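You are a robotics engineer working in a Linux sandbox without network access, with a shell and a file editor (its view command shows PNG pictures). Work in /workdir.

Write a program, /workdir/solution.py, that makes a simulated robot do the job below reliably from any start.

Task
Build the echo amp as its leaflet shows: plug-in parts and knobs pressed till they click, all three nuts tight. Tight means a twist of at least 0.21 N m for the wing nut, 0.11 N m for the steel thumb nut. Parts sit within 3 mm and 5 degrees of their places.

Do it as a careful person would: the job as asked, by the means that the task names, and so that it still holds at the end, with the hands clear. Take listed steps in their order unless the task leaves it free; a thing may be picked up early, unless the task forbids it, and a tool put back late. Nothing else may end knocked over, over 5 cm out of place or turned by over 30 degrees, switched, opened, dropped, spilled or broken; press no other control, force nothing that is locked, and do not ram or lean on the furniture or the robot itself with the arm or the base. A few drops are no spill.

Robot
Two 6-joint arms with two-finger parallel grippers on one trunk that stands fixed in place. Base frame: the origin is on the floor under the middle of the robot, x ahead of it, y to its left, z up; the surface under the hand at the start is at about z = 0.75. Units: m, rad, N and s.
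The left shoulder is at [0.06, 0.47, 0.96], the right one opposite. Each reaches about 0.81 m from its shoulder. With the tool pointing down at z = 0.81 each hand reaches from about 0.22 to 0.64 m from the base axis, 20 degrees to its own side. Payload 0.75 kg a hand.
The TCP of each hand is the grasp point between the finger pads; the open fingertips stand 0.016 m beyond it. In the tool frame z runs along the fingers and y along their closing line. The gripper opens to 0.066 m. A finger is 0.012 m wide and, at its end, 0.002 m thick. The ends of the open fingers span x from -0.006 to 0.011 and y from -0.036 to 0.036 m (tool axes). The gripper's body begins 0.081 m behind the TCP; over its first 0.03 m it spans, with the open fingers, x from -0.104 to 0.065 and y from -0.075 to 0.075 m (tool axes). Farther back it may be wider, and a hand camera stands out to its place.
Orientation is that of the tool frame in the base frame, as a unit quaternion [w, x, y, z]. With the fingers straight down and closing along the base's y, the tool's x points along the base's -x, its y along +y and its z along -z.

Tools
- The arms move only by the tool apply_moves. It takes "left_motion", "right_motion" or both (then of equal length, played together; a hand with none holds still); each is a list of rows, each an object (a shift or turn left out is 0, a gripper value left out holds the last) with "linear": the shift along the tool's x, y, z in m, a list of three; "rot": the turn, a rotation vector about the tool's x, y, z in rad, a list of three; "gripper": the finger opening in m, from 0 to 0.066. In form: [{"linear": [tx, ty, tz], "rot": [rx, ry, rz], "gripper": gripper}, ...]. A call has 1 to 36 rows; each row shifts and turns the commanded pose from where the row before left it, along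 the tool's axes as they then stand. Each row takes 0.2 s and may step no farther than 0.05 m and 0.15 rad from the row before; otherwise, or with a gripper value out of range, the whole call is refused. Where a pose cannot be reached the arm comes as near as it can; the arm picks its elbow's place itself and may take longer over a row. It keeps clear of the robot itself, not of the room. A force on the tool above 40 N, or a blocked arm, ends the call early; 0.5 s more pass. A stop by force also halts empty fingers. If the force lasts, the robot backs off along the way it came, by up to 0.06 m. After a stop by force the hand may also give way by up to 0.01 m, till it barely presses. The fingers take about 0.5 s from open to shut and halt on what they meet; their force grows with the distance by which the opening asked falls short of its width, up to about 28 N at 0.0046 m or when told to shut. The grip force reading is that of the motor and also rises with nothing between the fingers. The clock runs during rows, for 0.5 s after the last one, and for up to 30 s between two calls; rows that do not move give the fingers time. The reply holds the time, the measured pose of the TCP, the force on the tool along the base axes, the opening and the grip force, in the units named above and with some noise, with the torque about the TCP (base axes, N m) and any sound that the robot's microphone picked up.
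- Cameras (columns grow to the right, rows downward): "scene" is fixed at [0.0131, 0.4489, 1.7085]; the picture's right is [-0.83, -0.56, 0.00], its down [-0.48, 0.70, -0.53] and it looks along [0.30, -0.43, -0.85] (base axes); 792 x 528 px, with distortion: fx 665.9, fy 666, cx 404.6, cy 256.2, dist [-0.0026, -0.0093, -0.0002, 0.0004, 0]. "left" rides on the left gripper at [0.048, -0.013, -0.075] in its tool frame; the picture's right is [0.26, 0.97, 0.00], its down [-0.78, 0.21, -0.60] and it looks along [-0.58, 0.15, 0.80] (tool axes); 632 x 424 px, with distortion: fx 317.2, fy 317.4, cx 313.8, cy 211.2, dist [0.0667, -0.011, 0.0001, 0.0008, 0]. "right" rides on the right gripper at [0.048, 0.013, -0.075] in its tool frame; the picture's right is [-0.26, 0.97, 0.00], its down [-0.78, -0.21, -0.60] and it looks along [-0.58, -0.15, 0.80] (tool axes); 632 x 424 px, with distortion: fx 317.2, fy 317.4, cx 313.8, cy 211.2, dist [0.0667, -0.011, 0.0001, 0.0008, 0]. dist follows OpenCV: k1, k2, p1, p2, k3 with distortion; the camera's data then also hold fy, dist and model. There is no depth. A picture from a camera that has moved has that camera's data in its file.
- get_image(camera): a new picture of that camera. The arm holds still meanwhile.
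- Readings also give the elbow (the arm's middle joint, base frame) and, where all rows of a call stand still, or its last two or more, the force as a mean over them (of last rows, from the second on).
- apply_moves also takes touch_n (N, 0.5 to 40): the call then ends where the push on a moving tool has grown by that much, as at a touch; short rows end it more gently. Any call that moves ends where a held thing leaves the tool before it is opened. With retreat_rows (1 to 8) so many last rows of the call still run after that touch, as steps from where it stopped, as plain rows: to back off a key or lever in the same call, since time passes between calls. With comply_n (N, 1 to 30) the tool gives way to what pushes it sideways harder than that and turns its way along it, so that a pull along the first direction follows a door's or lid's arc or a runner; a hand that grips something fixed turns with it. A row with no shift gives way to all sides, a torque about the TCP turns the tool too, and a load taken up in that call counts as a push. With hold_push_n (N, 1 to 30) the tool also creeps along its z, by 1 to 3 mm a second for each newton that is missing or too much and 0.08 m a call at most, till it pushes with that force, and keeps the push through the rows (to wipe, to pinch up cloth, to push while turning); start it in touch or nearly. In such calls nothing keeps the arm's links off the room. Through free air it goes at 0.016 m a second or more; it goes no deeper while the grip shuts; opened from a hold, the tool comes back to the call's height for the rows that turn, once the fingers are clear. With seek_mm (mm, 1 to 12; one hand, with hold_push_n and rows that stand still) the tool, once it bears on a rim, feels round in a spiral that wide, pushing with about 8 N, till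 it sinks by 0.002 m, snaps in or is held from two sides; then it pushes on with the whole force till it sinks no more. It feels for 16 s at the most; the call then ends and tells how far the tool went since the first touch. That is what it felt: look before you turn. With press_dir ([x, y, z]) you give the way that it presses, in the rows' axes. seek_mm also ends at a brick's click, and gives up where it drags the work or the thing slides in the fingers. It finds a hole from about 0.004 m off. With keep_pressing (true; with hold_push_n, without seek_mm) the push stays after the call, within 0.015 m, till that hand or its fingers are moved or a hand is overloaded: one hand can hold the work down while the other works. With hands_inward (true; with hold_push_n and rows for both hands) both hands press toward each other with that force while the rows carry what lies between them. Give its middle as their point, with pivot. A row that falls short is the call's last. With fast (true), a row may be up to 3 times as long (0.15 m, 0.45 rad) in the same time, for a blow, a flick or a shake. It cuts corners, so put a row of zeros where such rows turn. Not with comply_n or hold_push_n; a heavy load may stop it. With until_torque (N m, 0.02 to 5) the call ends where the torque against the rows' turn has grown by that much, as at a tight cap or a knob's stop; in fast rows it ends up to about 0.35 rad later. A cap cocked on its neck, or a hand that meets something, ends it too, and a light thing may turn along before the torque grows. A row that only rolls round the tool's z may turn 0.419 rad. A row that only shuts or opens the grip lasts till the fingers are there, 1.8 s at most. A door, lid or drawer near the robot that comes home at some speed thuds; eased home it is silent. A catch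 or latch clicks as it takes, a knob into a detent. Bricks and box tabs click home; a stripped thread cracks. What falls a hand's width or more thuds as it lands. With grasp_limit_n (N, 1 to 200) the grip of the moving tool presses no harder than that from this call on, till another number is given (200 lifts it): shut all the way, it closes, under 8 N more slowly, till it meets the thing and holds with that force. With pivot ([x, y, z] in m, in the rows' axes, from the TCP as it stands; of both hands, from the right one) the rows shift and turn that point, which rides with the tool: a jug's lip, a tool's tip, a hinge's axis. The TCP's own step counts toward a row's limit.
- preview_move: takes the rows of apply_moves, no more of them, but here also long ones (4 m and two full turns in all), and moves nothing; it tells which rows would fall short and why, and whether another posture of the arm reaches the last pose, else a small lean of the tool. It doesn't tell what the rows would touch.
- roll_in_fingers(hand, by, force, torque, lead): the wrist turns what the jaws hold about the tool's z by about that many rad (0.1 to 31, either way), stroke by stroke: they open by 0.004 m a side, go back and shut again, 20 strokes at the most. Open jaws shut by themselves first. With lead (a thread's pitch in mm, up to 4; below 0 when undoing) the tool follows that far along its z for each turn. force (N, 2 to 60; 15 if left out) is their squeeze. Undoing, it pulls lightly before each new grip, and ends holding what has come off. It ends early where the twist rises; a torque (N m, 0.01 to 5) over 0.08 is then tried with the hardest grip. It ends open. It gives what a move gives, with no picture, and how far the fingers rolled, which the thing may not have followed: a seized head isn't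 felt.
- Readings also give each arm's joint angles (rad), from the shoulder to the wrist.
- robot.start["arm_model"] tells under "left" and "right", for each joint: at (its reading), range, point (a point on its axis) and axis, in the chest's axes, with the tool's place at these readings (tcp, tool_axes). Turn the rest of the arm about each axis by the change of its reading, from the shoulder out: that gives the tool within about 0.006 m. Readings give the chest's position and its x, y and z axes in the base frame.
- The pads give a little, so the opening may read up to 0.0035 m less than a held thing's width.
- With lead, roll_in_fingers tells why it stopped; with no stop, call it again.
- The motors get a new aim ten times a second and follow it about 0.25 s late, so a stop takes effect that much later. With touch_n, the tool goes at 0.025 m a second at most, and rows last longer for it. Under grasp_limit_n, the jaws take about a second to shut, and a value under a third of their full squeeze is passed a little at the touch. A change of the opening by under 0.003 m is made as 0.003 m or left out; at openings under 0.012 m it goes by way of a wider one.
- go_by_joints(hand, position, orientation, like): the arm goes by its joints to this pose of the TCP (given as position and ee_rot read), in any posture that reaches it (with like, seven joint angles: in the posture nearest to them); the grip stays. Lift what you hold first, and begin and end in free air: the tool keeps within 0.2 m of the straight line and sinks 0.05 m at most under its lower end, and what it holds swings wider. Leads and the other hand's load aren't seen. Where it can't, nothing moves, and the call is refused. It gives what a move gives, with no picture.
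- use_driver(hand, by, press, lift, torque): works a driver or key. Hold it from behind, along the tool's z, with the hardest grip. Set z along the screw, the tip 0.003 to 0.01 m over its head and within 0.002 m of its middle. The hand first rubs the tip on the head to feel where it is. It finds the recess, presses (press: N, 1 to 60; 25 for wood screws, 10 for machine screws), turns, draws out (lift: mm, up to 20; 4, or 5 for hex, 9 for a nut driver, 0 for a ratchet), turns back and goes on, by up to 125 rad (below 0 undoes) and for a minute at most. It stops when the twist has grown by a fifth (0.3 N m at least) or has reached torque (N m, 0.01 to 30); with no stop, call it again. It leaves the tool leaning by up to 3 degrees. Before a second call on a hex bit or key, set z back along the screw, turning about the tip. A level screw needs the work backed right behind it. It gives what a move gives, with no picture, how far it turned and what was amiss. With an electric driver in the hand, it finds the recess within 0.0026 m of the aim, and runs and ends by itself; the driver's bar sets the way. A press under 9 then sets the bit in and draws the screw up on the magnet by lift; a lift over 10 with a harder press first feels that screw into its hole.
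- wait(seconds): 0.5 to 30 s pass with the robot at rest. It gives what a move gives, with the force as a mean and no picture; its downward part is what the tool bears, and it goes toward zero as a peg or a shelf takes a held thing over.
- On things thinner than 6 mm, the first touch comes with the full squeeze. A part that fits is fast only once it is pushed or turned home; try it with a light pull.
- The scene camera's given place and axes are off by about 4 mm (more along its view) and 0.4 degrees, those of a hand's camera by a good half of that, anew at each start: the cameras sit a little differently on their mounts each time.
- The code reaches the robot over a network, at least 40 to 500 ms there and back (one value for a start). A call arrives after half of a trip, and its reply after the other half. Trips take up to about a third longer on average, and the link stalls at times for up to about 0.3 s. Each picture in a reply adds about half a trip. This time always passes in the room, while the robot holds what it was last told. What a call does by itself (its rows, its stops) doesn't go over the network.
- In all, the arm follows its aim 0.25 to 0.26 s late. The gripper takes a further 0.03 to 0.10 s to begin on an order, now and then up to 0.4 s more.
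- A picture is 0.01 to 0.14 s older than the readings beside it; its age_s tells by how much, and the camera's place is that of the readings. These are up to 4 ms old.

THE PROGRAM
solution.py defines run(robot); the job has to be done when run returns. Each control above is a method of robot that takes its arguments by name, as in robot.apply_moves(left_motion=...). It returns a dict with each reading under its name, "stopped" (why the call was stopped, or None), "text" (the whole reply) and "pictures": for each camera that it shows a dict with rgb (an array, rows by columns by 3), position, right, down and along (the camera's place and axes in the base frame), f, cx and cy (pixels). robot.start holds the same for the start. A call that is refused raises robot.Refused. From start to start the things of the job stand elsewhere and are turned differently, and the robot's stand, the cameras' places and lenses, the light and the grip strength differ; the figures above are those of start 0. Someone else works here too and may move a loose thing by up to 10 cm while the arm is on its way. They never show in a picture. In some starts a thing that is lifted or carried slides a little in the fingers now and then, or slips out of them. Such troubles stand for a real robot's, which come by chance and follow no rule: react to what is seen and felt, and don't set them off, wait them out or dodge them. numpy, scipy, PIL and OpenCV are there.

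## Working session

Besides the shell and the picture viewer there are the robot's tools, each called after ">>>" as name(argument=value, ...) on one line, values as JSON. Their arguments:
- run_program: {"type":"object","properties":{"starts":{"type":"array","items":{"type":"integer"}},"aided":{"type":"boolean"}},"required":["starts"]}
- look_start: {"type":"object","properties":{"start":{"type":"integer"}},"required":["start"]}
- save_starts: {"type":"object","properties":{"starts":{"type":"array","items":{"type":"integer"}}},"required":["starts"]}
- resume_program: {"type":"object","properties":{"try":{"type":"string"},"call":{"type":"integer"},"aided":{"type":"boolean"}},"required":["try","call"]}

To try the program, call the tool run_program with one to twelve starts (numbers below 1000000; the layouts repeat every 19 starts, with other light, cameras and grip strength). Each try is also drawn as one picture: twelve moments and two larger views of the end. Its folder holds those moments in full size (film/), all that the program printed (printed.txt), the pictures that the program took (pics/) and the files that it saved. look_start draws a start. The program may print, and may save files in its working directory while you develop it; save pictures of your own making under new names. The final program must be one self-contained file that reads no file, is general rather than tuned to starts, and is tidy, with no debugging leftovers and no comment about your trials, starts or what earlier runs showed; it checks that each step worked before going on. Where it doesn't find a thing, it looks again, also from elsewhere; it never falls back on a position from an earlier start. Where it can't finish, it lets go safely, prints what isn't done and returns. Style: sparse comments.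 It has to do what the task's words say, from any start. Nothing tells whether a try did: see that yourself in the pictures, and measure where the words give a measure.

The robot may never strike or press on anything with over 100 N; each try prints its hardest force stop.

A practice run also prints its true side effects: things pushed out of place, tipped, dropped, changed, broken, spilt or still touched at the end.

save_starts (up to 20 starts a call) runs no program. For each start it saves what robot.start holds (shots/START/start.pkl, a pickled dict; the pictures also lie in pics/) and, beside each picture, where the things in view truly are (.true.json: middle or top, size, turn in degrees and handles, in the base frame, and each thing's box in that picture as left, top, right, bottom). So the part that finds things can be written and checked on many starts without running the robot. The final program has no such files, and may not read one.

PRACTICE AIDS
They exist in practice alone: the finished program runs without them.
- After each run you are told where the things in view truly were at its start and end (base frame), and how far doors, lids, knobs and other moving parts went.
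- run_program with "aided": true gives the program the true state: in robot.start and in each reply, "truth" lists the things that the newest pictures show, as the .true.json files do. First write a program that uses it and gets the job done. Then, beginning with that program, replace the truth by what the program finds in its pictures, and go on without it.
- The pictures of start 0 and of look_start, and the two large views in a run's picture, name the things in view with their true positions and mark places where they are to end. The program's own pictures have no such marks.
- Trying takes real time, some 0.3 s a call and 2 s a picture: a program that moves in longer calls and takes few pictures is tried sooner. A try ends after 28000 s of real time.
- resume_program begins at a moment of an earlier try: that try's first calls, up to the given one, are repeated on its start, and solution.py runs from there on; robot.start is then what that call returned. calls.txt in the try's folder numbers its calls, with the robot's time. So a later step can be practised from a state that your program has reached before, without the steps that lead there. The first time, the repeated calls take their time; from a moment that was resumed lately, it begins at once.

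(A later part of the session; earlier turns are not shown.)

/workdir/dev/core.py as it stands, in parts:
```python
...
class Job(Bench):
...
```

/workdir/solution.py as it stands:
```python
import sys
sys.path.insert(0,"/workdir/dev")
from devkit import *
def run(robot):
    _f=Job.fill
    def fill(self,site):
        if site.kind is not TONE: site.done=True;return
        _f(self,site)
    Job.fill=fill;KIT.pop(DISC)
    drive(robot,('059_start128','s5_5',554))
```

```bash
cd /workdir/dev; cat e19.py; echo ------; cat e16.py; echo ------; cat devkit.py; echo -----; cat build.py; wc -l src/*
```

```text
def run(robot):
    _f=Job.fill
    def fill(self,site):
        if site.kind is not TONE: site.done=True;return
        _f(self,site)
    Job.fill=fill;KIT.pop(DISC)
    drive(robot,('059_start128','s5_5',554))
------
def run(robot): drive(robot)
------
import pickle,os,json,time,glob,io
import core
from core import *
np.set_printoptions(legacy="1.25",precision=2,suppress=True,linewidth=170)
KINDS={k.name:k for k in vars(core).values() if isinstance(k,Kind)}
ALIAS={'amplifier chassis':'chassis','amplifier hood':'hood','steel thumb nut':'thumb nut','flat fuse':'fuse','blue player module':'blue module','red radio module':'red module'}
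def kind_of(n):
    n=ALIAS.get(n,n)
    return KINDS.get(n) or (KNOB if 'knob' in n else None)
def truth_pose(t):
    k=kind_of(t['name']);R=about(Z,t['yaw']*DEG)
    if t['tilt']>45: R=R@about(X,np.pi/2)
    return pose(np.array(t['centre'])*1000-R@k.shape.middle,R)
def from_truth(b,truth):
    for t in truth:
        k=kind_of(t['name'])
        if k is None: print('unknown',t['name']);continue
        T=truth_pose(t)
        if abs(T[2,3]-750)<2.5 and t['tilt']<45 or k is CHASSIS: T[2,3]=750
        b.add(k,T,np.diag(np.r_[1,1,2 if k is CHASSIS else .3,.3*DEG,.3*DEG,1*DEG]**2))
NV=[0]
def snap(b,view,arm,tag=''):
    os.makedirs('views',exist_ok=True)
    pickle.dump(dict(tag=tag,hand=arm.name,pic=view.picture,camera=view.camera,tool=arm.T,gap=arm.gap,time=arm.reply['time'],
        things=[(t.name,t.T,getattr(t.parent,'name',None)) for t in b.things],truth=b.robot.truth),open(f'views/{NV[0]:03d}.pkl','wb'));NV[0]+=1
_vi=View.__init__
def vi(self,picture,*a,**k): _vi(self,picture,*a,**k);self.picture=picture
View.__init__=vi
_measure=World.measure;TXT=[]
def measure(self,view,arm,t,*a,**k):
    before=inverse(arm.camera.T)@t.T;t.fit=None
    ok=_measure(self,view,arm,t,*a,**k)
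    d=twist_between(arm.camera.T@before,t.T)
    if t.fit and t.fit.count: TXT.append(f"|{t.name[:5]}{'' if ok else ' NO'} {t.fit.share:.2f}/{t.fit.count} {norm(d[:3]):.1f} {norm(d[3:])/DEG:.1f}")
    return ok
World.measure=measure
_view=World.view
def view(self,*a,**k): World.last=v=_view(self,*a,**k);return v
World.view=view
_look=World.look
def look(self,arm,*a,**k):
    TXT.clear();ok=_look(self,arm,*a,**k)
    print(f'  v{NV[0]} {arm.name[0]}'+''.join(TXT));snap(self,World.last,arm)
    return ok
World.look=look
_bear=World.bearings
def bearings(self,view,arm,*a):
    import sys
    if sys._getframe(1).f_code.co_name!='lift': return _bear(self,view,arm,*a)
    TXT.clear();ok=_bear(self,view,arm);print(f'  v{NV[0]} {arm.name[0]}'+''.join(TXT));snap(self,view,arm);return ok
World.bearings=bearings
def note(self,view,arm,txt): print(f'  v{NV[0]} {arm.name[0]}',txt);snap(self,view,arm)
World.note=note
class P(pickle.Pickler):
    def persistent_id(s,o):
        if o is s.robot: return 'robot'
        if isinstance(o,Kind): return 'K'+o.name
        if isinstance(o,Shape):
            for k in KINDS.values():
                if k.shape is o: return 'S'+k.name
class U(pickle.Unpickler):
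    def persistent_load(s,p): return s.robot if p=='robot' else KINDS[p[1:]] if p[0]=='K' else KINDS[p[1:]].shape
def save(b,name):
    for t in b.things: t.fit=None
    with open(name+'.state','wb') as f: p=P(f);p.robot=b.robot;p.dump(b)
    print('SAVED',name,'call',b.robot.calls,'t',max(a.reply['time'] for a in b.arms))
def restore(robot,path):
    with open(path,'rb') as f: u=U(f);u.robot=robot;return u.load()
class Counting:
    def __init__(s,robot,calls=0): s._r=robot;s.calls=calls;s.start=robot.start;s.Refused=robot.Refused;s.verbose=False;s.truth=None
    def __getattr__(s,n):
        f=getattr(s._r,n)
        def g(**k):
            s.calls+=1
            try: r=f(**k)
            except s.Refused as e: print('    REFUSED',s.calls,n,e,np.round(k.get('like',0),2));raise
            if r.get('truth'): s.truth=r['truth']
            extra=[l for l in r['text'].split('\n') if l and not l.startswith(('time','left_','right_','chest','truth','stops so far','stopped in','left joints allow','right joints allow'))] if n!='get_image' else []
            if r.get('stopped') or extra: print(f'    #{s.calls} {n[:2]} t={r.get("time")}',(r.get("stopped") or '')[:90],[l[:150] for l in extra if not l.startswith('stopped (')])
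            return r
        return g
def st(arm,goal=None,tag=''):
    s=f'  {tag} t={arm.reply["time"]} p={arm.place.round(1)} gap={arm.gap:.1f} gf={arm.reply[arm.name+"_gripper_force"]} F={arm.force} tq={arm.reply[arm.name+"_torque"]} lag={((arm.aim-arm.exact_joints())*1e3).round(0)}'
    if goal is not None: e=twist_between(goal,arm.T);s+=f' err={e[:3].round(1)} {(e[3:]/DEG).round(1)}'
    print(s)
_call=Arm.call
def call(self,control,**k):
    try: _call(self,control,**k)
    finally:
        r=self.reply
        with open('joints.log','ab') as f: pickle.dump(dict(hand=self.name,control=control,aim=self.aim.copy(),q=self.exact_joints(),F=self.force,tq=np.array(r[self.name+'_torque']),stop=r['stopped'],t=r['time'],T=self.T,held=getattr(self.held,'name',None),gap=self.gap),f)
Arm.call=call
def resume(robot,run,name,calls):
    robot=Counting(robot,calls);b=restore(robot,glob.glob(f'/workdir/runs/{run}*/{name}.state')[0]);return robot,b
def one(b,k,i=0): return b.all_of(k)[i]
def rel(thing,site,tag=''):
    L=inverse(site)@thing.T;print(f'  {tag} rel {L[:3,3].round(2)} rot {(turn_vector(L[:3,:3])/DEG).round(1)}')
class Dummy:
    calls=0;Refused=Exception
def offline(run,name): return restore(Dummy(),glob.glob(f'/workdir/runs/{run}*/{name}.state')[0])
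def why(b,thing,T,arms=None,top=4):
    k=thing.kind;room=b.room([thing]);rows=[]
    for arm in arms or b.arms:
        for g,(G,w) in enumerate(zip(k.tools,k.widths)):
            P=T@k.turns@G;c=grasp_costs(room,arm,P,w,1.);sp=np.minimum(arm.spare_reach(P),arm.spare_reach(raised(P,40))+2);o=opening_for(w,3)
            for i in range(len(P)):
                p=P[i:i+1]
                if sp[i]>-10 and tilt_of(p[0])>124*DEG and abs(p[0,2,1])<.15:
                    cl=[room.above(p,BODY_POINTS,7)[0]-7]+[room.above(p,np.r_[x+(0,o/2,0),(x+(0,o/2,0))*(1,-1,1)],m)[0] for x,m in((TIP_POINTS,1),(SHANK_POINTS,3))]
                    rows.append((min(min(cl),sp[i]-14),f'     {arm.name[0]} g{g} w{w} lean {180-tilt_of(p[0])/DEG:.0f} cost {c[i]:.1f} spare {sp[i]:.0f} body/tip/shank {np.round(cl)}'))
    for _,r in sorted(rows,reverse=True)[:top]: print(r)
def wall(b,x): Room.stamp(b.ground,np.array([(xx,y,1500) for xx in (x,950) for y in (-900,800)]))

_plan=Bench.plan
def plan(self,thing,site):
    t0=time.time();arm,g,tu,stop=r=_plan(self,thing,site);G=thing.T@tu@thing.kind.tools[g]
    print('PLAN',thing.name,arm.name,'grip',g,thing.kind.widths[g],'tilt',round(180-tilt_of(G)/DEG),'at',thing.place.round(),'stop',None if stop is None else (stop[:3,3].round(),round(tilt_of(stop)/DEG)),f'cost {self.total:.1f} {time.time()-t0:.1f}s');return r
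Bench.plan=plan

def keep(self,shots):
    pack=lambda p: dict(p,rgb=cv2.imencode('.png',p['rgb'])[1])
    start=dict(self.robot.start);start['pictures']={k:pack(p) for k,p in start['pictures'].items()}
    log=[dict(hand=a.name,reply={k:v for k,v in r.items() if k not in('pictures','text')},pic=pack(p),truth=[]) for a,r,p in shots]
    pickle.dump((start,log),open(f'tour{self.tours}.pkl','wb'))
Job.keep=keep

import sys,traceback,builtins
OUT=sys.stdout;SUM=[];NS=[0]
def where(e): return ' < '.join(f'{f.name}:{f.lineno}' for f in traceback.extract_tb(e.__traceback__)[::-1] if f.filename.endswith('core.py'))
_fill=Job.fill
def fill(self,site):
    i=self.sites.index(site)+2;save(self,f's{i}_{NS[0]}');print('=====',i,site.kind.name);self.step=i;_fill(self,site)
Job.fill=fill
_work=Job.work
def work(self):
    try:
        if getattr(self,'skip',False):
            self.skip=False
            for site in self.undone(): self.fill(site)
        else: _work(self)
    except Exception as e:
        NS[0]+=1;print('\nFAIL',repr(e),where(e));SUM.append(f'#{self.robot.calls} v{NV[0]} s{getattr(self,"step",0)} {str(e)[:55]} [{where(e)[:40]}]');save(self,f'f{NS[0]}')
        if NS[0]>=Job.most: raise KeyError('enough')
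        raise
Job.work=work;Job.most=7
_mr=Job.make_room
def make_room(self): print();save(self,f's1_{NS[0]}');_mr(self)
Job.make_room=make_room
def drive(robot,state=None,skip=True):
    t=time.time();sys.stdout=open('log.txt','w',buffering=1)
    try:
        if state: robot,b=resume(robot,*state);b.skip=skip;b.measure_fingers=lambda *a:None
        else: b=Job(Counting(robot))
        if state:
            del b.measure_fingers;Job.measure_fingers=lambda *a:None
            if not skip:
                for arm in b.arms:
                    if not arm.parked: b.free(arm)
        b.build()
        for arm in b.arms: b.park(arm)
    except Exception as e: SUM.append('CRASH '+repr(e)[:80]+where(e)[:60])
    finally: sys.stdout=OUT
    print('\n'.join(SUM[-7:]));print('undone',len(b.undone()),'wall',round((time.time()-t)/60),'cpu',round(time.process_time()))
def TRUE(b,thing):
    c=[t for t in b.robot.truth or [] if kind_of(t['name']) is thing.kind]
    if not c: return ''
    t=min(c,key=lambda t:norm(np.array(t['centre'])*1000-thing.middle));return f"T z{t['centre'][2]*1000:.1f} y{t['yaw']:.0f}"
core.TRUE=TRUE
-----
import sys,glob
src=''.join(open(f).read() for f in sorted(glob.glob('/workdir/dev/src/p*.py')))
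open('/workdir/dev/core.py','w').write(src)
if len(sys.argv)>1:
    src='import sys\nsys.path.insert(0,"/workdir/dev")\nfrom devkit import *\n'+open('/workdir/dev/'+sys.argv[1]).read()
else: src=''.join(l for l in src.splitlines(True) if not l.rstrip().endswith('# DEV'))
open('/workdir/solution.py','w').write(src.rstrip()+'\n')
   257 src/p1_geom.py
   298 src/p2_parts.py
   245 src/p3_vision.py
    83 src/p4_filter.py
   244 src/p5_arm.py
   142 src/p6_room.py
   217 src/p7_find.py
   359 src/p8_world.py
   458 src/p9_bench.py
   156 src/pA_job.py
  2459 total
```

```bash
cd /workdir/dev; cat src/pA_job.py; df -h /workdir | tail -1
```

```text
# ---------------------------------------------------------------- the job

# Where a hand goes to survey its side of the table: x, y, z, yaw and lean in degrees.
TOUR = ([(320, 120, 1090, 0, 8)] + [(270, y, 960, 0, 0) for y in (20, 190, 360, 520)]
        + [(400, y, 950, 0, 12) for y in (450, 250, 70)]
        + [(480, y, 970, 90, 18) for y in (130, 250, 370)] + [(480, y, 970, -90, 18) for y in (400, 280, 160)])


class Job(Bench):
    def __init__(self, robot):
        super().__init__(robot)
        self.tours = 0

    def survey(self):
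        """Tours the table with both hand cameras, each time along another way."""
        shots, offset = [], about(Z, 2.4 * self.tours) @ (30, 0, -15) * (self.tours > 0)
        self.tours += 1
        for arm in self.arms:
            side = np.sign(arm.shoulder[Y])
            for x, y, z, yaw, lean in TOUR:
                R = about(Y, -lean * DEG) @ about(Z, side * (yaw + offset[Y] / 2) * DEG) @ DOWN
                self.travel(arm, pose((x, side * y, z) + offset, R), 66)
                shots.append((arm, arm.reply, arm.picture()))
        self.keep(shots)  # DEV
        try:
            self.take_stock(shots)
        finally:
            for arm in self.arms:
                arm.pause()

    def berth(self, chassis):
        """The shift of the chassis that brings its sites best into reach, and the loose things in its way."""
        shifts = np.array([(x, y, 0) for x in range(-220, 50, 10) for y in range(-150, 160, 10)], float)
        way = np.linspace(0, 1, 13)[:, None, None, None] * shifts[:, None]
        small = [thing for thing in self.loose() if thing.kind.perch < 2 and thing.kind is not HOOD]
        free = self.room(small + [chassis]).free_radius(apply(chassis.T, chassis.shape.footprint(0, 24)) + way).min(2)
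        cost = np.where((free[2:] >= np.clip(free[0] - 1, 2, 10)).all(0) | ~shifts.any(1), 0, np.inf)
        cost += norm(shifts) / 80 + np.maximum(16 - free[-1], 0) / 8 + 0.7 * shifts.any(1)
        hinders = []
        for thing in small:
            points = apply(inverse(chassis.T), apply(thing.T, thing.shape.points[::4]) - way)
            gap = (np.abs(points[..., :2]) - chassis.shape.high[:2]).max(-1).min(2)
            hinders.append((gap < np.minimum(gap[0] - 1, 12)).any(0) | (gap[-1] < 14))
            cost += (3 if thing.kind is TONE else 1) * hinders[-1]
        for site in self.sites:
            options = []
            for arm in self.arms:
                far = norm((site.T[:3, 3] + shifts - arm.shoulder)[:, :2]) + 20 * (site.kind is HOOD)
                handed = all(norm((thing.place - arm.shoulder)[:2]) > 700 for thing in self.all_of(site.kind))
                options.append((np.maximum(far - 550, 0) / 30) ** 2 + 50 * (site.torque > 0) * (far > 580)
                               + handed * (1.5 + site.kind.shape.radius / 25))
            cost += np.min(options, 0)
        best = cost.argmin()
        print("   berth", shifts[best], round(cost[best], 1), [thing.name for thing, hinder in zip(small, hinders) if hinder[best]])  # DEV
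        return shifts[best], [thing for thing, hinder in zip(small, hinders) if hinder[best]]

    def make_room(self):
        """Clears the way and slides the chassis to where both hands reach it."""
        chassis = self.chassis
        for _ in range(3):
            shift, hindrances = self.berth(chassis)
            lane = apply(chassis.T, chassis.shape.footprint(20))
            self.clear_away(hindrances, np.r_[lane, lane + shift])
            if not shift.any():
                return
            self.haul(chassis, shifted(chassis.T, shift))

    def make_way(self, site):
        """Puts aside the loose things that the hood would put out of reach."""
        hood = self.all_of(HOOD)[0]
        near = [thing for thing in self.loose() if thing is not hood and norm(thing.place - site.T[:3, 3]) < 220]
        self.clear_away([thing for thing in near if self.ease(thing, [hood], [(hood.shape, site.T)]) > 5],
                        apply(site.T, hood.shape.footprint(30)))

    def pick(self, site):
        """The part for a site. Like parts are shared out from right to left."""
        spare = sorted((thing for thing in self.loose() if thing.kind is site.kind), key=lambda thing: thing.place[Y])
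        places = sorted(other.T[Y, 3] for other in self.sites if other.kind is site.kind and not other.part)
        if not spare:
            raise Failed(f"no {site.kind.name} is in sight")
        for thing in spare:
            if site.miss(thing)[0] < 12:
                return thing
        return spare[min(places.index(site.T[Y, 3]), len(spare) - 1)]

    def fill(self, site):
        """Does one step of the leaflet. A part that will not click is taken out, and turned over if it may be upside down."""
        thing = site.part or self.pick(site)
        if site.kind is HOOD and not site.part:
            self.make_way(site)
        for _ in range(3):
            if not site.part:
                self.insert(thing, site)
            if site.torque:
                self.screw(site)
            elif site.clicks and not site.done:
                self.push_home(site)
            if site.done:
                return self.reseat(site)
            site.disown()
            if not site.clicks:
                break
            if thing.two_way:
                thing.local = thing.local @ site.kind.flip
        raise Failed(f"the {site.kind.name} is not seated")

    def reseat(self, site):
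        """Presses the plug-in parts round a site again if one was heard to come loose."""
        if "pop" in site.arm.heard:
            for other in self.sites:
                if other.clicks and other.done and norm(other.T[:3, 3] - site.T[:3, 3]) < 45:
                    other.done = False
                    self.push_home(other)
                    other.done = True

    def work(self):
        """Goes on from where the job stands."""
        self.survey()
        if not any(site.part for site in self.sites):
            if self.missing():
                self.survey()
            self.sites = leaflet(self.chassis)
            self.make_room()
        for site in self.undone():
            self.fill(site)

    def undone(self):
        return [site for site in self.sites if not site.done]

    def build(self):
        """Works till the amp is built or the same step has gone wrong several times."""
        for arm in self.arms:
            self.measure_fingers(arm, self.robot.start["pictures"][arm.name])
        setbacks = []
        while setbacks.count(len(self.undone())) < 5:
            try:
                return self.work()
            except Failed as trouble:
                print(f"Setback: {trouble}.")
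                setbacks.append(len(self.undone()))
                for arm in self.arms:
                    if not arm.parked:
                        self.free(arm)
                for thing in self.loose() if self.sites and setbacks.count(setbacks[-1]) > 1 else ():
                    if thing.kind is self.undone()[0].kind:
                        self.forget(thing)


def run(robot):
    job = Job(robot)
    job.build()
    for arm in job.arms:
        with suppress(Failed):
            job.park(arm)
    undone = [site.kind.name for site in job.undone()] if job.sites else ["everything"]
    print("Not done: " + ", ".join(undone) + "." if undone else "The amp is built.")
/dev/vda        252G   30G   52G  37% /
```

```bash
cd /workdir/dev; python3 - <<'E'
s=open('devkit.py').read()
s=s.replace("del b.measure_fingers;Job.measure_fingers=lambda *a:None","del b.measure_fingers;Job.measure_fingers=lambda *a:None;b.robot.start=dict(b.robot.start,pictures=dict(left=None,right=None))")
open('devkit.py','w').write(s)
E
python3 build.py e19.py; cat /workdir/solution.py
```

```text
import sys
sys.path.insert(0,"/workdir/dev")
from devkit import *
def run(robot):
    _f=Job.fill
    def fill(self,site):
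        if site.kind is not TONE: site.done=True;return
        _f(self,site)
    Job.fill=fill;KIT.pop(DISC)
    drive(robot,('059_start128','s5_5',554))
```

>>> resume_program(try="059_start128", call=554, aided=true)

```text
start 128: the program ran to its end; ended at 1087 s after 82 calls; force stops 0; side effects: none; picture: runs/062_start128/film.png
truly, at the start (base frame, m): amplifier chassis middle [0.418, 0.112, 0.786], turned 174.0 degrees; ring transformer middle [0.398, 0.256, 0.763], turned 147.0 degrees; clamp disc middle [0.379, 0.436, 0.754], turned -127.0 degrees; main board middle [0.573, -0.077, 0.764], turned -85.0 degrees; tone board middle [0.578, -0.334, 0.772], turned 173.0 degrees; amplifier hood middle [0.53, 0.376, 0.795], turned -93.0 degrees; wing nut middle [0.327, 0.318, 0.757], turned 43.0 degrees; capacitor middle [0.495, -0.197, 0.758], turned -7.0 degrees; capacitor middle [0.334, -0.04, 0.758], turned -130.0 degrees; heat sink middle [0.583, -0.2, 0.757], turned 21.0 degrees; relay middle [0.561, 0.103, 0.758], turned -9.0 degrees; blue player module middle [0.418, -0.043, 0.769], turned -87.0 degrees; red radio module middle [0.42, -0.088, 0.769], turned -87.0 degrees; flat fuse middle [0.455, -0.276, 0.753], turned 99.0 degrees; steel thumb nut middle [0.557, 0.05, 0.755], turned 179.0 degrees; steel thumb nut middle [0.443, -0.338, 0.755], turned 119.0 degrees
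truly, at the end (base frame, m): amplifier chassis middle [0.407, 0.13, 0.786], turned 175.0 degrees; ring transformer middle [0.466, 0.093, 0.77], turned -159.0 degrees; clamp disc middle [0.4, 0.141, 0.761], turned -76.0 degrees; main board middle [0.573, -0.077, 0.764], turned -85.0 degrees; tone board middle [0.342, -0.045, 0.758], turned -93.0 degrees; amplifier hood middle [0.53, 0.376, 0.795], turned -93.0 degrees; wing nut middle [0.327, 0.318, 0.757], turned 43.0 degrees; capacitor middle [0.495, -0.197, 0.758], turned -7.0 degrees; capacitor middle [0.322, -0.041, 0.758], turned -107.0 degrees; heat sink middle [0.583, -0.2, 0.757], turned 21.0 degrees; relay middle [0.561, 0.103, 0.758], turned -9.0 degrees; blue player module middle [0.418, -0.043, 0.769], turned -87.0 degrees; red radio module middle [0.42, -0.088, 0.769], turned -87.0 degrees; flat fuse middle [0.455, -0.276, 0.753], turned 99.0 degrees; steel thumb nut middle [0.557, 0.05, 0.755], turned 179.0 degrees; steel thumb nut middle [0.443, -0.338, 0.755], turned 119.0 degrees
#573 v0 s5 the grip missed the tone board [take:1945 < lift:2133 < fetch:2146 < ins]
#636 v0 s5 'NoneType' object is not subscriptable [survey:2327 < work:2421]
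CRASH TypeError("'NoneType' object is not subscriptable")survey:2327 < work:2421 < build:2440
undone 3 wall 1 cpu 3
```

```bash
cd /workdir/dev; cat ../runs/062_start128/log.txt | cut -c1-220 | head -80; ls ../runs/062_start128 ../runs/062_start128/views
```

```text
SAVED s5_0 call 554 t 964.9
===== 5 tone board
PLAN tone board left grip 93 13.5 tilt 33 at [357. -46. 763.] stop (array([380., 256., 758.]), 39) cost 42.0 1.1s
   tight tone board [-2.4  1.9  0.7]

FAIL Failed('the grip missed the tone board') take:1945 < lift:2133 < fetch:2146 < insert:2208 < fill:2396
SAVED f1 call 573 t 992.9
Setback: the grip missed the tone board.

FAIL TypeError("'NoneType' object is not subscriptable") survey:2327 < work:2421
SAVED f2 call 636 t 1087.0
../runs/062_start128:
calls.txt
f1.state
f2.state
film
film.png
joints.log
log.txt
pics
printed.txt
s5_0.state
solution.pyls: cannot access '../runs/062_start128/views': No such file or directory
```

```bash
cd /workdir/dev; cat src/p9_bench.py
```

```text
# ---------------------------------------------------------------- handling things

# Tool poses, from a point, that show the point at a slant between the open fingers.
PEEKS = np.array([pose(R=DOWN @ about(Y, lean * DEG)) @ pose((back, 0, -height))
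                  for lean in LEANS[:9] for back, height in ((55, 50), (70, 85))])


class Bench(World):
    """The arms' skills at the table."""

    def travel(self, arm, goal, opening=None):
        if not self.other(arm).parked:
            self.park(self.other(arm))
        arm.parked = False
        self.steer(arm, goal, opening)

    def park(self, arm):
        side = np.sign(arm.shoulder[Y])
        self.steer(arm, pose((330, side * 480, 980), about(Z, -side * 0.3) @ DOWN))
        arm.parked = True

    def steer(self, arm, goal, opening=None, again=True):
        """Moves over everything to a pose. Near full stretch, friction alone may stop the arm; then it goes on once."""
        cargo = apply(arm.held.local, arm.held.shape.points) if arm.held else np.zeros((0, 3))
        path = route(self.room(), arm, goal, max(arm.gap, opening or 0), cargo)
        motions = np.diff([arm.exact_joints()] + path, axis=0)
        path = [q + arm.trail(motion) for q, motion in zip(path, motions) if np.abs(motion).max() > 0.004]
        try:
            arm.follow(path + path[-1:])
        except Overloaded:
            if not again or arm.spare_reach(arm.T) > 50:
                raise
            self.steer(arm, goal, opening, False)
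        if opening is not None and abs(opening - arm.opening) > 0.5:
            arm.grip(opening)
        arm.lead = np.zeros(6)

    def settle(self, arm, goal, sideways, upward):
        for _ in range(5):
            arm.land(goal)
            miss = apply(arm.T, PINCH) - apply(goal, PINCH)
            if norm(miss[:2]) < sideways and abs(miss[Z]) < upward:
                break

    def find_top(self, thing):
        """Looks at an end of a lying part to learn which end is its top."""
        tools = shifted(YAWS[:, None] @ PEEKS, thing.middle).reshape(-1, 4, 4)
        room, costs, votes = self.room([thing]), [], []
        for arm in self.arms:
            ways = (tools @ arm.camera.local)[:, :3, 3] - thing.middle
            sight = thing.middle + np.linspace(0.15, 1, 30)[:, None, None] * ways
            hidden = (sight[..., Z] < room.maps[4][room.cells(sight)]).any(0)
            costs.append(grasp_costs(self.room(), arm, raised(tools, -10), 52, 0.1) + 9 * hidden + norm(ways) / 40
                         + 8 * (1 - np.abs(unit(ways) @ thing.T[:3, Z])))
        costs = np.array(costs)
        for _ in range(4):
            a, k = np.unravel_index(costs.argmin(), costs.shape)
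            costs[a, norm(tools[:, :3, 3] - tools[k, :3, 3]) < 35] += 3
            arm = self.arms[a]
            self.travel(arm, tools[k], 66)
            if (arm.camera.place - thing.middle) @ thing.T[:3, Z] < 0:
                thing.local, votes = half_turned(thing.local, thing.shape), [-vote for vote in votes]
            view = self.view(arm)
            if not self.measure(view, arm, thing, NUDGED):
                self.lose(thing, "is not where it was")
            marked, plain = (view.shades(view.project(apply(thing.fit.T, points))[None])[0].mean(0)
                             for points in thing.kind.badge)
            silver = shade(SILVER) - shade(thing.shape.colour)
            votes.append((marked - plain) @ silver / (silver @ silver) - 0.24)
            self.note(view, arm, f"top {thing.name} {np.round(votes, 2)} {thing.fit.share:.2f}")  # DEV
            if abs(sum(votes)) > 0.12:
                break
        if sum(votes) < 0:
            thing.local = half_turned(thing.local, thing.shape)
        thing.top_known = True

    def take(self, arm, thing, grip):
        start, width = thing.middle, grip.width

        def goal():
            return thing.T @ grip.T

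        def check(least):
            if not self.measure(self.view(arm), arm, thing, NUDGED, least) or norm(thing.middle - start) > 12:
                self.lose(thing, "is not where it was")

        self.travel(arm, raised(goal(), 42), self.room([thing]).opening(goal(), grip))
        check(0.55)
        arm.land(raised(goal(), 14))
        check(0.42)
        if arm.opening < width + 11 and width < 50:
            self.settle(arm, raised(goal(), 7), 0.8, 1.5)
            arm.sink(arm.place[Z] - goal()[Z, 3])
            print("   tight", thing.name, (arm.place - goal()[:3, 3]).round(1))  # DEV
        else:
            self.settle(arm, goal(), 1.0, 0.8)
        off = twist_between(np.eye(4), inverse(arm.T) @ goal())
        arm.grip(0)
        if not max(width - 4.5, 0.6 * width) < arm.gap < width + 2:
            raise Failed(f"the grip missed the {thing.name}")
        if thing.kind not in self.origins or not (thing.askew or self.on_amp(thing)):
            self.origins[thing.kind] = thing.T
        thing.reset(arm, nudged(np.eye(4), off * (1, 0, 1, 0, 1, 0)) @ inverse(grip.T), IN_HAND)
        arm.held, arm.load, arm.hold, thing.askew = thing, thing.kind.weight, grip, False

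    def check_grip(self, arm, at_amp=False):
        """Measures how the held thing lies in the fingers."""
        thing = arm.held
        seen = self.look(arm, thing, SLIPPED, at_amp)
        slid = norm(apply(thing.local @ arm.hold.T, PINCH) - PINCH)
        print("   slid", round(slid, 1), round(arm.gap, 1)) if slid > 3 else None  # DEV
        if not seen or slid > 7 or arm.gap < 0.5 * arm.hold.width:
            raise Failed(f"the {thing.name} is not in the fingers as it was")

    def let_go(self, arm, parent):
        thing, arm.held, arm.load = arm.held, None, 0.0
        thing.attach(parent)
        arm.grip(self.room([thing]).opening(arm.T, arm.hold))
        arm.rise(35)

    def set_down(self, arm, T, checked=True):
        thing = arm.held

        def goal(height):
            return raised(T @ inverse(thing.local), height)

        self.travel(arm, goal(25))
        if checked:
            self.check_grip(arm)
        arm.land(goal(4))
        arm.sink(thing.place[Z] - T[Z, 3] + 1)
        self.let_go(arm, None)
        thing.reset(None, T, SET_DOWN)
        if not self.look(arm, thing, doubt=NUDGED):
            self.lose(thing, "did not stay as it was set down")

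    def refuge(self, arm):
        """Where to put down what the hand carries: a small thing on a bare spot, a large one where it came from."""
        thing, room = arm.held, self.room()
        poses, cramped = self.spots(room, thing, thing.place)
        poses = poses[:, None] @ thing.kind.turns
        costs = grasp_costs(room, arm, poses @ inverse(thing.local), arm.hold.width, 0.3) + cramped[:, None] + tilt_of(poses)
        if thing.shape.radius > 35 or np.isinf(costs).all():
            return self.origins[thing.kind]
        return poses[np.unravel_index(costs.argmin(), costs.shape)]

    def free(self, arm):
        """Puts down what the hand carries, opens it and lifts it clear."""
        thing = arm.held
        for _ in range(2):
            with suppress(Failed):
                arm.pause()
                if arm.held and not thing.mounted and arm.gap > 1.5:
                    arm.rise(25)
                    self.set_down(arm, self.refuge(arm), checked=False)
        if arm.held and thing.mounted:
            thing.attach(None if thing is self.chassis else self.chassis)
        elif arm.held:
            self.forget(thing)
        arm.held, arm.load = None, 0.0
        with suppress(Stopped):
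            arm.grip(min(arm.gap + 10, 66))
            arm.rise(45)

    def drag(self, arm, goal):
        """Pulls what the hand grips along the table till the tool is at the goal."""
        lead = np.zeros(6)
        for _ in range(10):
            way = twist_between(arm.T, goal)
            if norm(way[:2]) < 5:
                break
            q = arm.joints(nudged(arm.T, way * min(1, 20 / norm(way[:2]))))
            arm.go(q + lead)
            lead = np.clip(lead + 0.6 * (q - arm.exact_joints()), -0.1, 0.1)
        arm.go(arm.exact_joints())

    def haul(self, chassis, goal):
        """Slides the chassis over the table."""
        costs = self.costs(self.room([chassis]), CHASSIS, [chassis.T, goal], 0.3).sum(0)[..., 0]
        a, g = np.unravel_index(costs.argmin(), costs.shape)
        if np.isinf(costs.min()):
            raise Failed("the chassis is out of reach")
        arm = self.arms[a]
        self.take(arm, chassis, CHASSIS.grips[g])
        for _ in range(8):
            chassis.loosen(NUDGED / 4 + IN_HAND / 4)
            way = twist_between(chassis.T, goal) if self.look(arm, chassis, doubt=NUDGED) else np.zeros(6)
            print("   haul", arm.name, way[:3].round(), (way[3:] / DEG).round(1), round(arm.gap, 1))  # DEV
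            if norm(way[:2]) < 7:
                break
            self.drag(arm, nudged(chassis.T, way * min(1, 45 / norm(way[:2]))) @ inverse(chassis.local))
        self.let_go(arm, None)
        chassis.reset(None, CHASSIS.resting(chassis.T), HAULED)
        if not self.look(arm, chassis, doubt=NUDGED):
            raise Failed("the chassis is not where it was left")

    def spots(self, room, thing, goal):
        """Poses in which to set a thing down, for either arm and between the two, and how cramped they are."""
        if thing.kind is HOOD and self.on_amp(thing):
            return self.origins[HOOD][None], np.zeros(1)
        grid = np.array([(x, y, TABLE_Z) for x in range(290, 640, 10) for y in range(-520, 530, 10)])
        free = room.free_radius(grid) - min(thing.shape.radius, 40)
        far = np.array([norm(grid[:, :2] - arm.shoulder[:2]) for arm in self.arms])
        detour = norm(grid - thing.place) + norm(grid - goal)
        merits = [np.minimum(free, 90) - 0.5 * np.maximum(np.abs(d - 420) - 50, 0) - 0.05 * detour for d in far]
        merits += [np.minimum(free, 40) - 0.5 * np.maximum(far[k], 650) - np.maximum(far[1 - k], 560) for k in (0, 1)]
        merits += [np.minimum(free, 55) - np.maximum(far.max(0), 570)]
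        chosen, left = [], free > 12
        for merit in merits + merits:
            if left.any():
                chosen.append(np.where(left, merit, -np.inf).argmax())
                left &= norm(grid - grid[chosen[-1]]) > 25
        kind, tilt = thing.kind, tilt_of(thing.T)
        rests = [rest for rest in kind.rests if tilt_of(rest) < 2.5] if kind.lies or tilt > 1 else kind.rests[:1]
        poses = kind.poses(rests + [kind.flip] * int(tilt > 2.5) + kind.teeters * int(tilt > 1))
        poses = shifted(poses, grid[chosen, None]).reshape(-1, 4, 4)
        free = room.free_radius(placed(poses, thing.shape.points)).min(1)
        return poses[free > 10], np.maximum(50 - free[free > 10], 0) / 20

    def costs(self, room, kind, poses, lean_cost, askew=False):
        """Grasp costs by pose, arm, grip and symmetric turn of the part."""
        tools = np.reshape(poses, (-1, 1, 1, 4, 4)) @ kind.turns @ kind.tools[:, None]
        costs = [grasp_costs(room, arm, tools, kind.widths[:, None], lean_cost, askew) for arm in self.arms]
        grazes = (kind is TONE) * (kind.fines < MAKESHIFT)[:, None] * (tilt_of(np.reshape(poses, (-1, 1, 1, 1, 4, 4))) > 1)
        return np.stack(costs, 1) + kind.fines[:, None] + 25 * grazes

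    def plan(self, thing, site):
        """The arm and grip to take a thing with, and where to set it down first. With no site, it is only put aside."""
        kind, room, toll = thing.kind, self.room([thing]), REGRASP * (1 + thing.regrasps / 2)
        here = self.costs(room, kind, thing.T, 0.3, thing.askew)[0]
        direct = np.full(here.shape[:2], np.inf)
        if site:
            direct = self.costs(room, kind, site.T, 1e3 if site.torque else 2.0)[0].min(-1)
            direct[:, kind.fines >= MAKESHIFT] = np.inf
        onward = direct
        if (here.min(-1) + direct).min() > toll:
            poses, cramped = self.spots(room, thing, site.T[:3, 3] if site else thing.place)
            there = self.costs(room, kind, poses, 0.3) + cramped[:, None, None, None] / 2
            detour = norm(poses[:, :3, 3] - thing.place) / 400
            for _ in range(4):
                beyond = (there.min(-1) + onward).min((1, 2)) if site else detour
                through = there + toll + beyond[:, None, None, None]
                onward = np.minimum(direct, through.min((0, 3), initial=np.inf))
        total = here + onward[..., None]
        a, g, turn_index = np.unravel_index(total.argmin(), total.shape)
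        if total.min() > 100:
            raise Failed(f"no way to bring the {thing.name} to its place")
        stop = None
        if direct[a, g] > onward[a, g]:
            k, other_turn = np.unravel_index(through[:, a, g].argmin(), through[:, a, g].shape)
            stop = poses[k] @ kind.turns[other_turn]
        self.total = total.min()  # DEV
        return self.arms[a], g, kind.turns[turn_index], stop

    def ease(self, thing, without=(), ghosts=()):
        """The cost of the best grip on a thing where it lies, as if other things were gone or were there."""
        room = Room(self.ground, self.bodies([thing, *without]) + list(ghosts))
        return self.costs(room, thing.kind, thing.T, 0.3, thing.askew).min()

    def clear_away(self, things, area):
        """Puts things aside, off the area that these points span."""
        ground = self.ground.copy()
        Room.stamp(self.ground, area * (1, 1, 0) + (TABLE_Z + 0.5) * UP)
        try:
            for thing in things:
                self.lift(thing, None)
        finally:
            self.ground = ground

    def unblock(self, thing):
        """Moves a loose neighbour that keeps the hand from a thing."""
        if np.isinf(self.ease(thing)):
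            for other in sorted(self.loose(), key=lambda other: norm(other.place - thing.place))[1:6]:
                if np.isfinite(self.ease(thing, [other])) and np.isfinite(self.ease(other)):
                    return self.clear_away([other], thing.place + 75 * YAWS[:, :3, X])

    def lift(self, thing, site):
        """Picks a thing up and, if it needs another grip, sets it down. Returns the arm that still holds it."""
        self.unblock(thing)
        if not thing.top_known and 1 < tilt_of(thing.T) < 2.5:
            self.find_top(thing)
        arm, g, turned, stop = self.plan(thing, site)
        thing.local, grip = thing.local @ turned, thing.kind.grips[g]
        if stop is None and thing.shape.radius > 50:
            self.travel(arm, raised(site.T @ grip.T, 45), 66)
            if not self.bearings(self.view(arm), arm):
                raise Failed("the amp is not where it was")
        self.take(arm, thing, grip)
        arm.rise(20)
        self.check_grip(arm)
        if stop is None:
            return arm
        self.set_down(arm, stop)
        thing.regrasps += 1
        return None

    def fetch(self, thing, site):
        """Gets the thing into a hand that can bring it to its site. Returns that arm."""
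        for _ in range(7):
            hides_amp = thing.kind is HOOD and self.on_amp(thing)
            arm = self.lift(thing, None if hides_amp else site)
            if arm:
                return arm
        raise Failed(f"the {thing.name} could not be regrasped")

    def enter(self, arm, site):
        """Lines the held part up over its site and lowers it in, feeling around if it does not go."""
        thing = arm.held
        tools = site.T @ site.kind.turns @ inverse(thing.local)
        awkward = grasp_costs(self.room(), arm, tools, arm.hold.width, 1.0)
        roll = joints_for(shifted(tools, -arm.shoulder))[0][:, 5]
        site.local = site.local @ site.kind.turns[(np.minimum(awkward, 50) + 0.1 * np.abs(roll + 1.5 * (site.torque > 0))).argmin()]

        def goal(height, side=0):
            return shifted(site.T @ inverse(thing.local), side + (site.entry + height) * UP)

        def sunk():
            return site.entry - site.miss(thing)[1]

        for height in (60 if thing.kind is HOOD else 25, 70):
            self.travel(arm, goal(height))
            self.check_grip(arm, True)
            if self.amp_seen or thing.shape.radius > 50:
                break
        else:
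            raise Failed("the amp is not where it was")
        bias = np.zeros(3)
        for attempt in range(10):
            side = 0.45 * np.sqrt(max(attempt - 1, 0)) * about(Z, 2.4 * attempt)[:, X]
            for landing in range(5):
                arm.land(goal(3, side + bias))
                if not landing:
                    self.check_grip(arm, True)
                off = apply(thing.T, site.keys) - apply(goal(3, side + bias) @ thing.local, site.keys)
                if norm(off[:, :2]).max() < site.play * (1 + landing / 5):
                    break
            before = site.miss(thing)  # DEV
            arm.sink(4.5 - sunk())
            for depth in (-np.inf, 0.8):
                if depth < sunk() < 2.2:
                    arm.go(arm.aim + arm.lean_on(-3 * UP, thing.place))
            print("   enter", attempt, landing, np.round(before, 2), np.round(site.miss(thing), 2), bias.round(1), arm.force)  # DEV
            if sunk() < 0.8:
                bias = np.clip(bias + 0.5 * (site.T[:3, 3] + side - thing.place) * (1, 1, 0), -2, 2)
            elif sunk() < 2.2 and site.clicks and attempt > 1:
                self.press(arm, thing.place, (7, 10, 13))
            if sunk() > 2.2 or "snap" in arm.heard:
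                return
        raise Failed(f"the {thing.name} does not go in")

    def press(self, arm, point, forces):
        """Bears down harder and harder till a part is heard to click or something gives."""
        q, level = arm.aim, arm.place[Z]
        with suppress(Stopped):
            for force in forces:
                if "snap" in arm.heard or arm.place[Z] < level - 2.5:
                    break
                arm.go(q + arm.lean_on(-force * UP, point))
                print("   press", force, arm.force, round(arm.place[Z] - level, 1), arm.heard)  # DEV

    def insert(self, thing, site):
        """Brings a part to its site. A nut is left in the fingers, on the start of its thread."""
        arm = self.fetch(thing, site)
        site.arm, arm.heard = arm, ""
        self.enter(arm, site)
        if site.torque:
            arm.sink(site.miss(thing)[1] - 4)
            return site.adopt(thing, 5, THREADED)
        if "snap" not in arm.heard:
            arm.sink(site.miss(thing)[1] + 0.5)
            self.press(arm, thing.place, (7, 10, 13, 16) if site.clicks else (3,))
        if not site.clicks and site.miss(thing)[1] > 4:
            raise Failed(f"the {thing.name} does not go down to its seat")
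        site.part, thing.mounted = thing, True
        site.done = site.clicks and "snap" in arm.heard
        print("   seat", np.round(site.miss(thing), 2))  # DEV
        arm.relax()
        self.chassis.loosen(JOLTED * (1 + site.miss(thing)[0] ** 2))
        self.let_go(arm, site.base)
        site.adopt(thing, 0, SEATED)
        seen = self.look(arm, thing, SLIPPED, True)
        sideways, height = site.miss(thing)
        print("   left", seen, np.round(site.miss(thing), 2))  # DEV
        site.done |= not site.clicks and seen and sideways < 3 and height < 2

    def push_home(self, site):
        """Presses on the top of a part that stands in its socket, with the fingertips."""
        thing, kind = site.part, site.kind
        top = thing.shape.high[Z] * UP
        grips = (kind.turns[:, None] @ kind.tools[(kind.widths == kind.widths[0]) & (tilt_of(kind.tools) > 2)]).reshape(-1, 4, 4)
        grips = shifted(grips, top - (grips @ (PINCH[X], 0, TIP, 1))[:, :3])
        room, tools = self.room([thing]), thing.T @ grips
        costs = np.array([grasp_costs(room, arm, tools, -3, 2.0) + 0.01 * norm((tools - arm.T)[:, :3, Y]) + arm.parked
                          for arm in self.arms])
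        a, g = np.unravel_index(costs.argmin(), costs.shape)
        arm, grip = self.arms[a], grips[g]
        self.travel(arm, raised(thing.T @ grip, 25), 0 if kind.shape.high[:2].max() < 11 else 12)
        if not self.look(arm, thing, SLIPPED, True) or site.miss(thing)[0] > 4:
            site.disown()
            raise Failed(f"the {thing.name} is not in its socket")
        self.settle(arm, raised(thing.T @ grip, 4), 1.2, 2)
        arm.heard = ""
        arm.sink(4.5)
        self.press(arm, apply(thing.T, top), (10, 14, 18))
        site.done |= "snap" in arm.heard
        arm.rise(30)
        self.chassis.loosen(JOLTED)

    def nut_grip(self, site, ahead):
        """The tool's pose at the start of a stroke, with the nut so far ahead of the roll axis."""
        nut, arm, winged = site.part, site.arm, site.kind is WING
        heading = joints_for(shifted(pose(nut.place, DOWN), -arm.shoulder))[0][5] + 1.45
        R = about(Z, heading + winged * wrap(yaw_of(nut.T) - heading, np.pi)) @ DOWN
        return pose(nut.place + (TIP + (4.5 if winged else 3.8) - site.miss(nut)[1]) * UP - ahead * R[:, X], R)

    def screw(self, site):
        """Turns a nut home in strokes. A wing nut is tight at its torque, a round one once the fingers have slipped on it."""
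        nut, arm, winged = site.part, site.arm, site.kind is WING
        opening, free, proof, rubs = 48 if winged else 34, [], 0.0, False
        if not arm.held:
            self.travel(arm, raised(self.nut_grip(site, 0), 25), opening)
            if not self.look(arm, nut, SLIPPED, True) and self.amp_seen:
                site.disown()
                self.lose(nut, "is not on its thread")
        for stroke in range(32):
            height = site.miss(nut)[1]
            near_seat = height < (2 if rubs else 1)
            if not arm.held:
                self.settle(arm, self.nut_grip(site, 2.5 if near_seat else 0.8), 1.0, 0.7)
                arm.grip(0)
                if arm.gap < 9:
                    raise Failed(f"the grip missed the {nut.name}")
                arm.held = nut
            nut.attach(arm)
            start, roll, idle = arm.aim, arm.q[5], np.mean(free) if free else 0.1
            if winged:
                extra = arm.twist(np.pi, 0.45, idle + 1.45 * site.torque) - idle
                proof += 0.5 * (near_seat and extra[-1] >= 1.45 * site.torque)
            else:
                extra = (arm.twist(1.8, 0.3) if near_seat else arm.twist(np.pi, 0.45, idle + 1.1 * site.torque)) - idle
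                proof += near_seat * max(extra.mean() - 0.02, 0) / (2.2 * site.torque)
            free += list(extra + idle) if stroke and height > 2 else []
            rubs, turned, arm.held = extra[-3:].mean() > 0.06, arm.q[5] - roll, None
            site.adopt(nut, max(height - turned / 7.3, 0), THREADED + winged * spread(0, (0, 0, 15)))
            self.chassis.loosen(4 * JOLTED)
            arm.grip(opening)
            if not stroke or height < 2:
                self.look(arm, nut, at_amp=True)
            arm.go(start)
            if not self.look(arm, nut, at_amp=True) and not self.amp_seen:
                raise Failed("the amp is not where it was")
            print("   stroke", stroke, np.round(site.miss(nut), 1), round(idle, 3), (extra * 100).round(), round(proof, 2), TRUE(self, nut))  # DEV
            if proof >= 1:
                site.done = True
                return arm.rise(35)
        raise Failed(f"the {nut.name} does not tighten")
```

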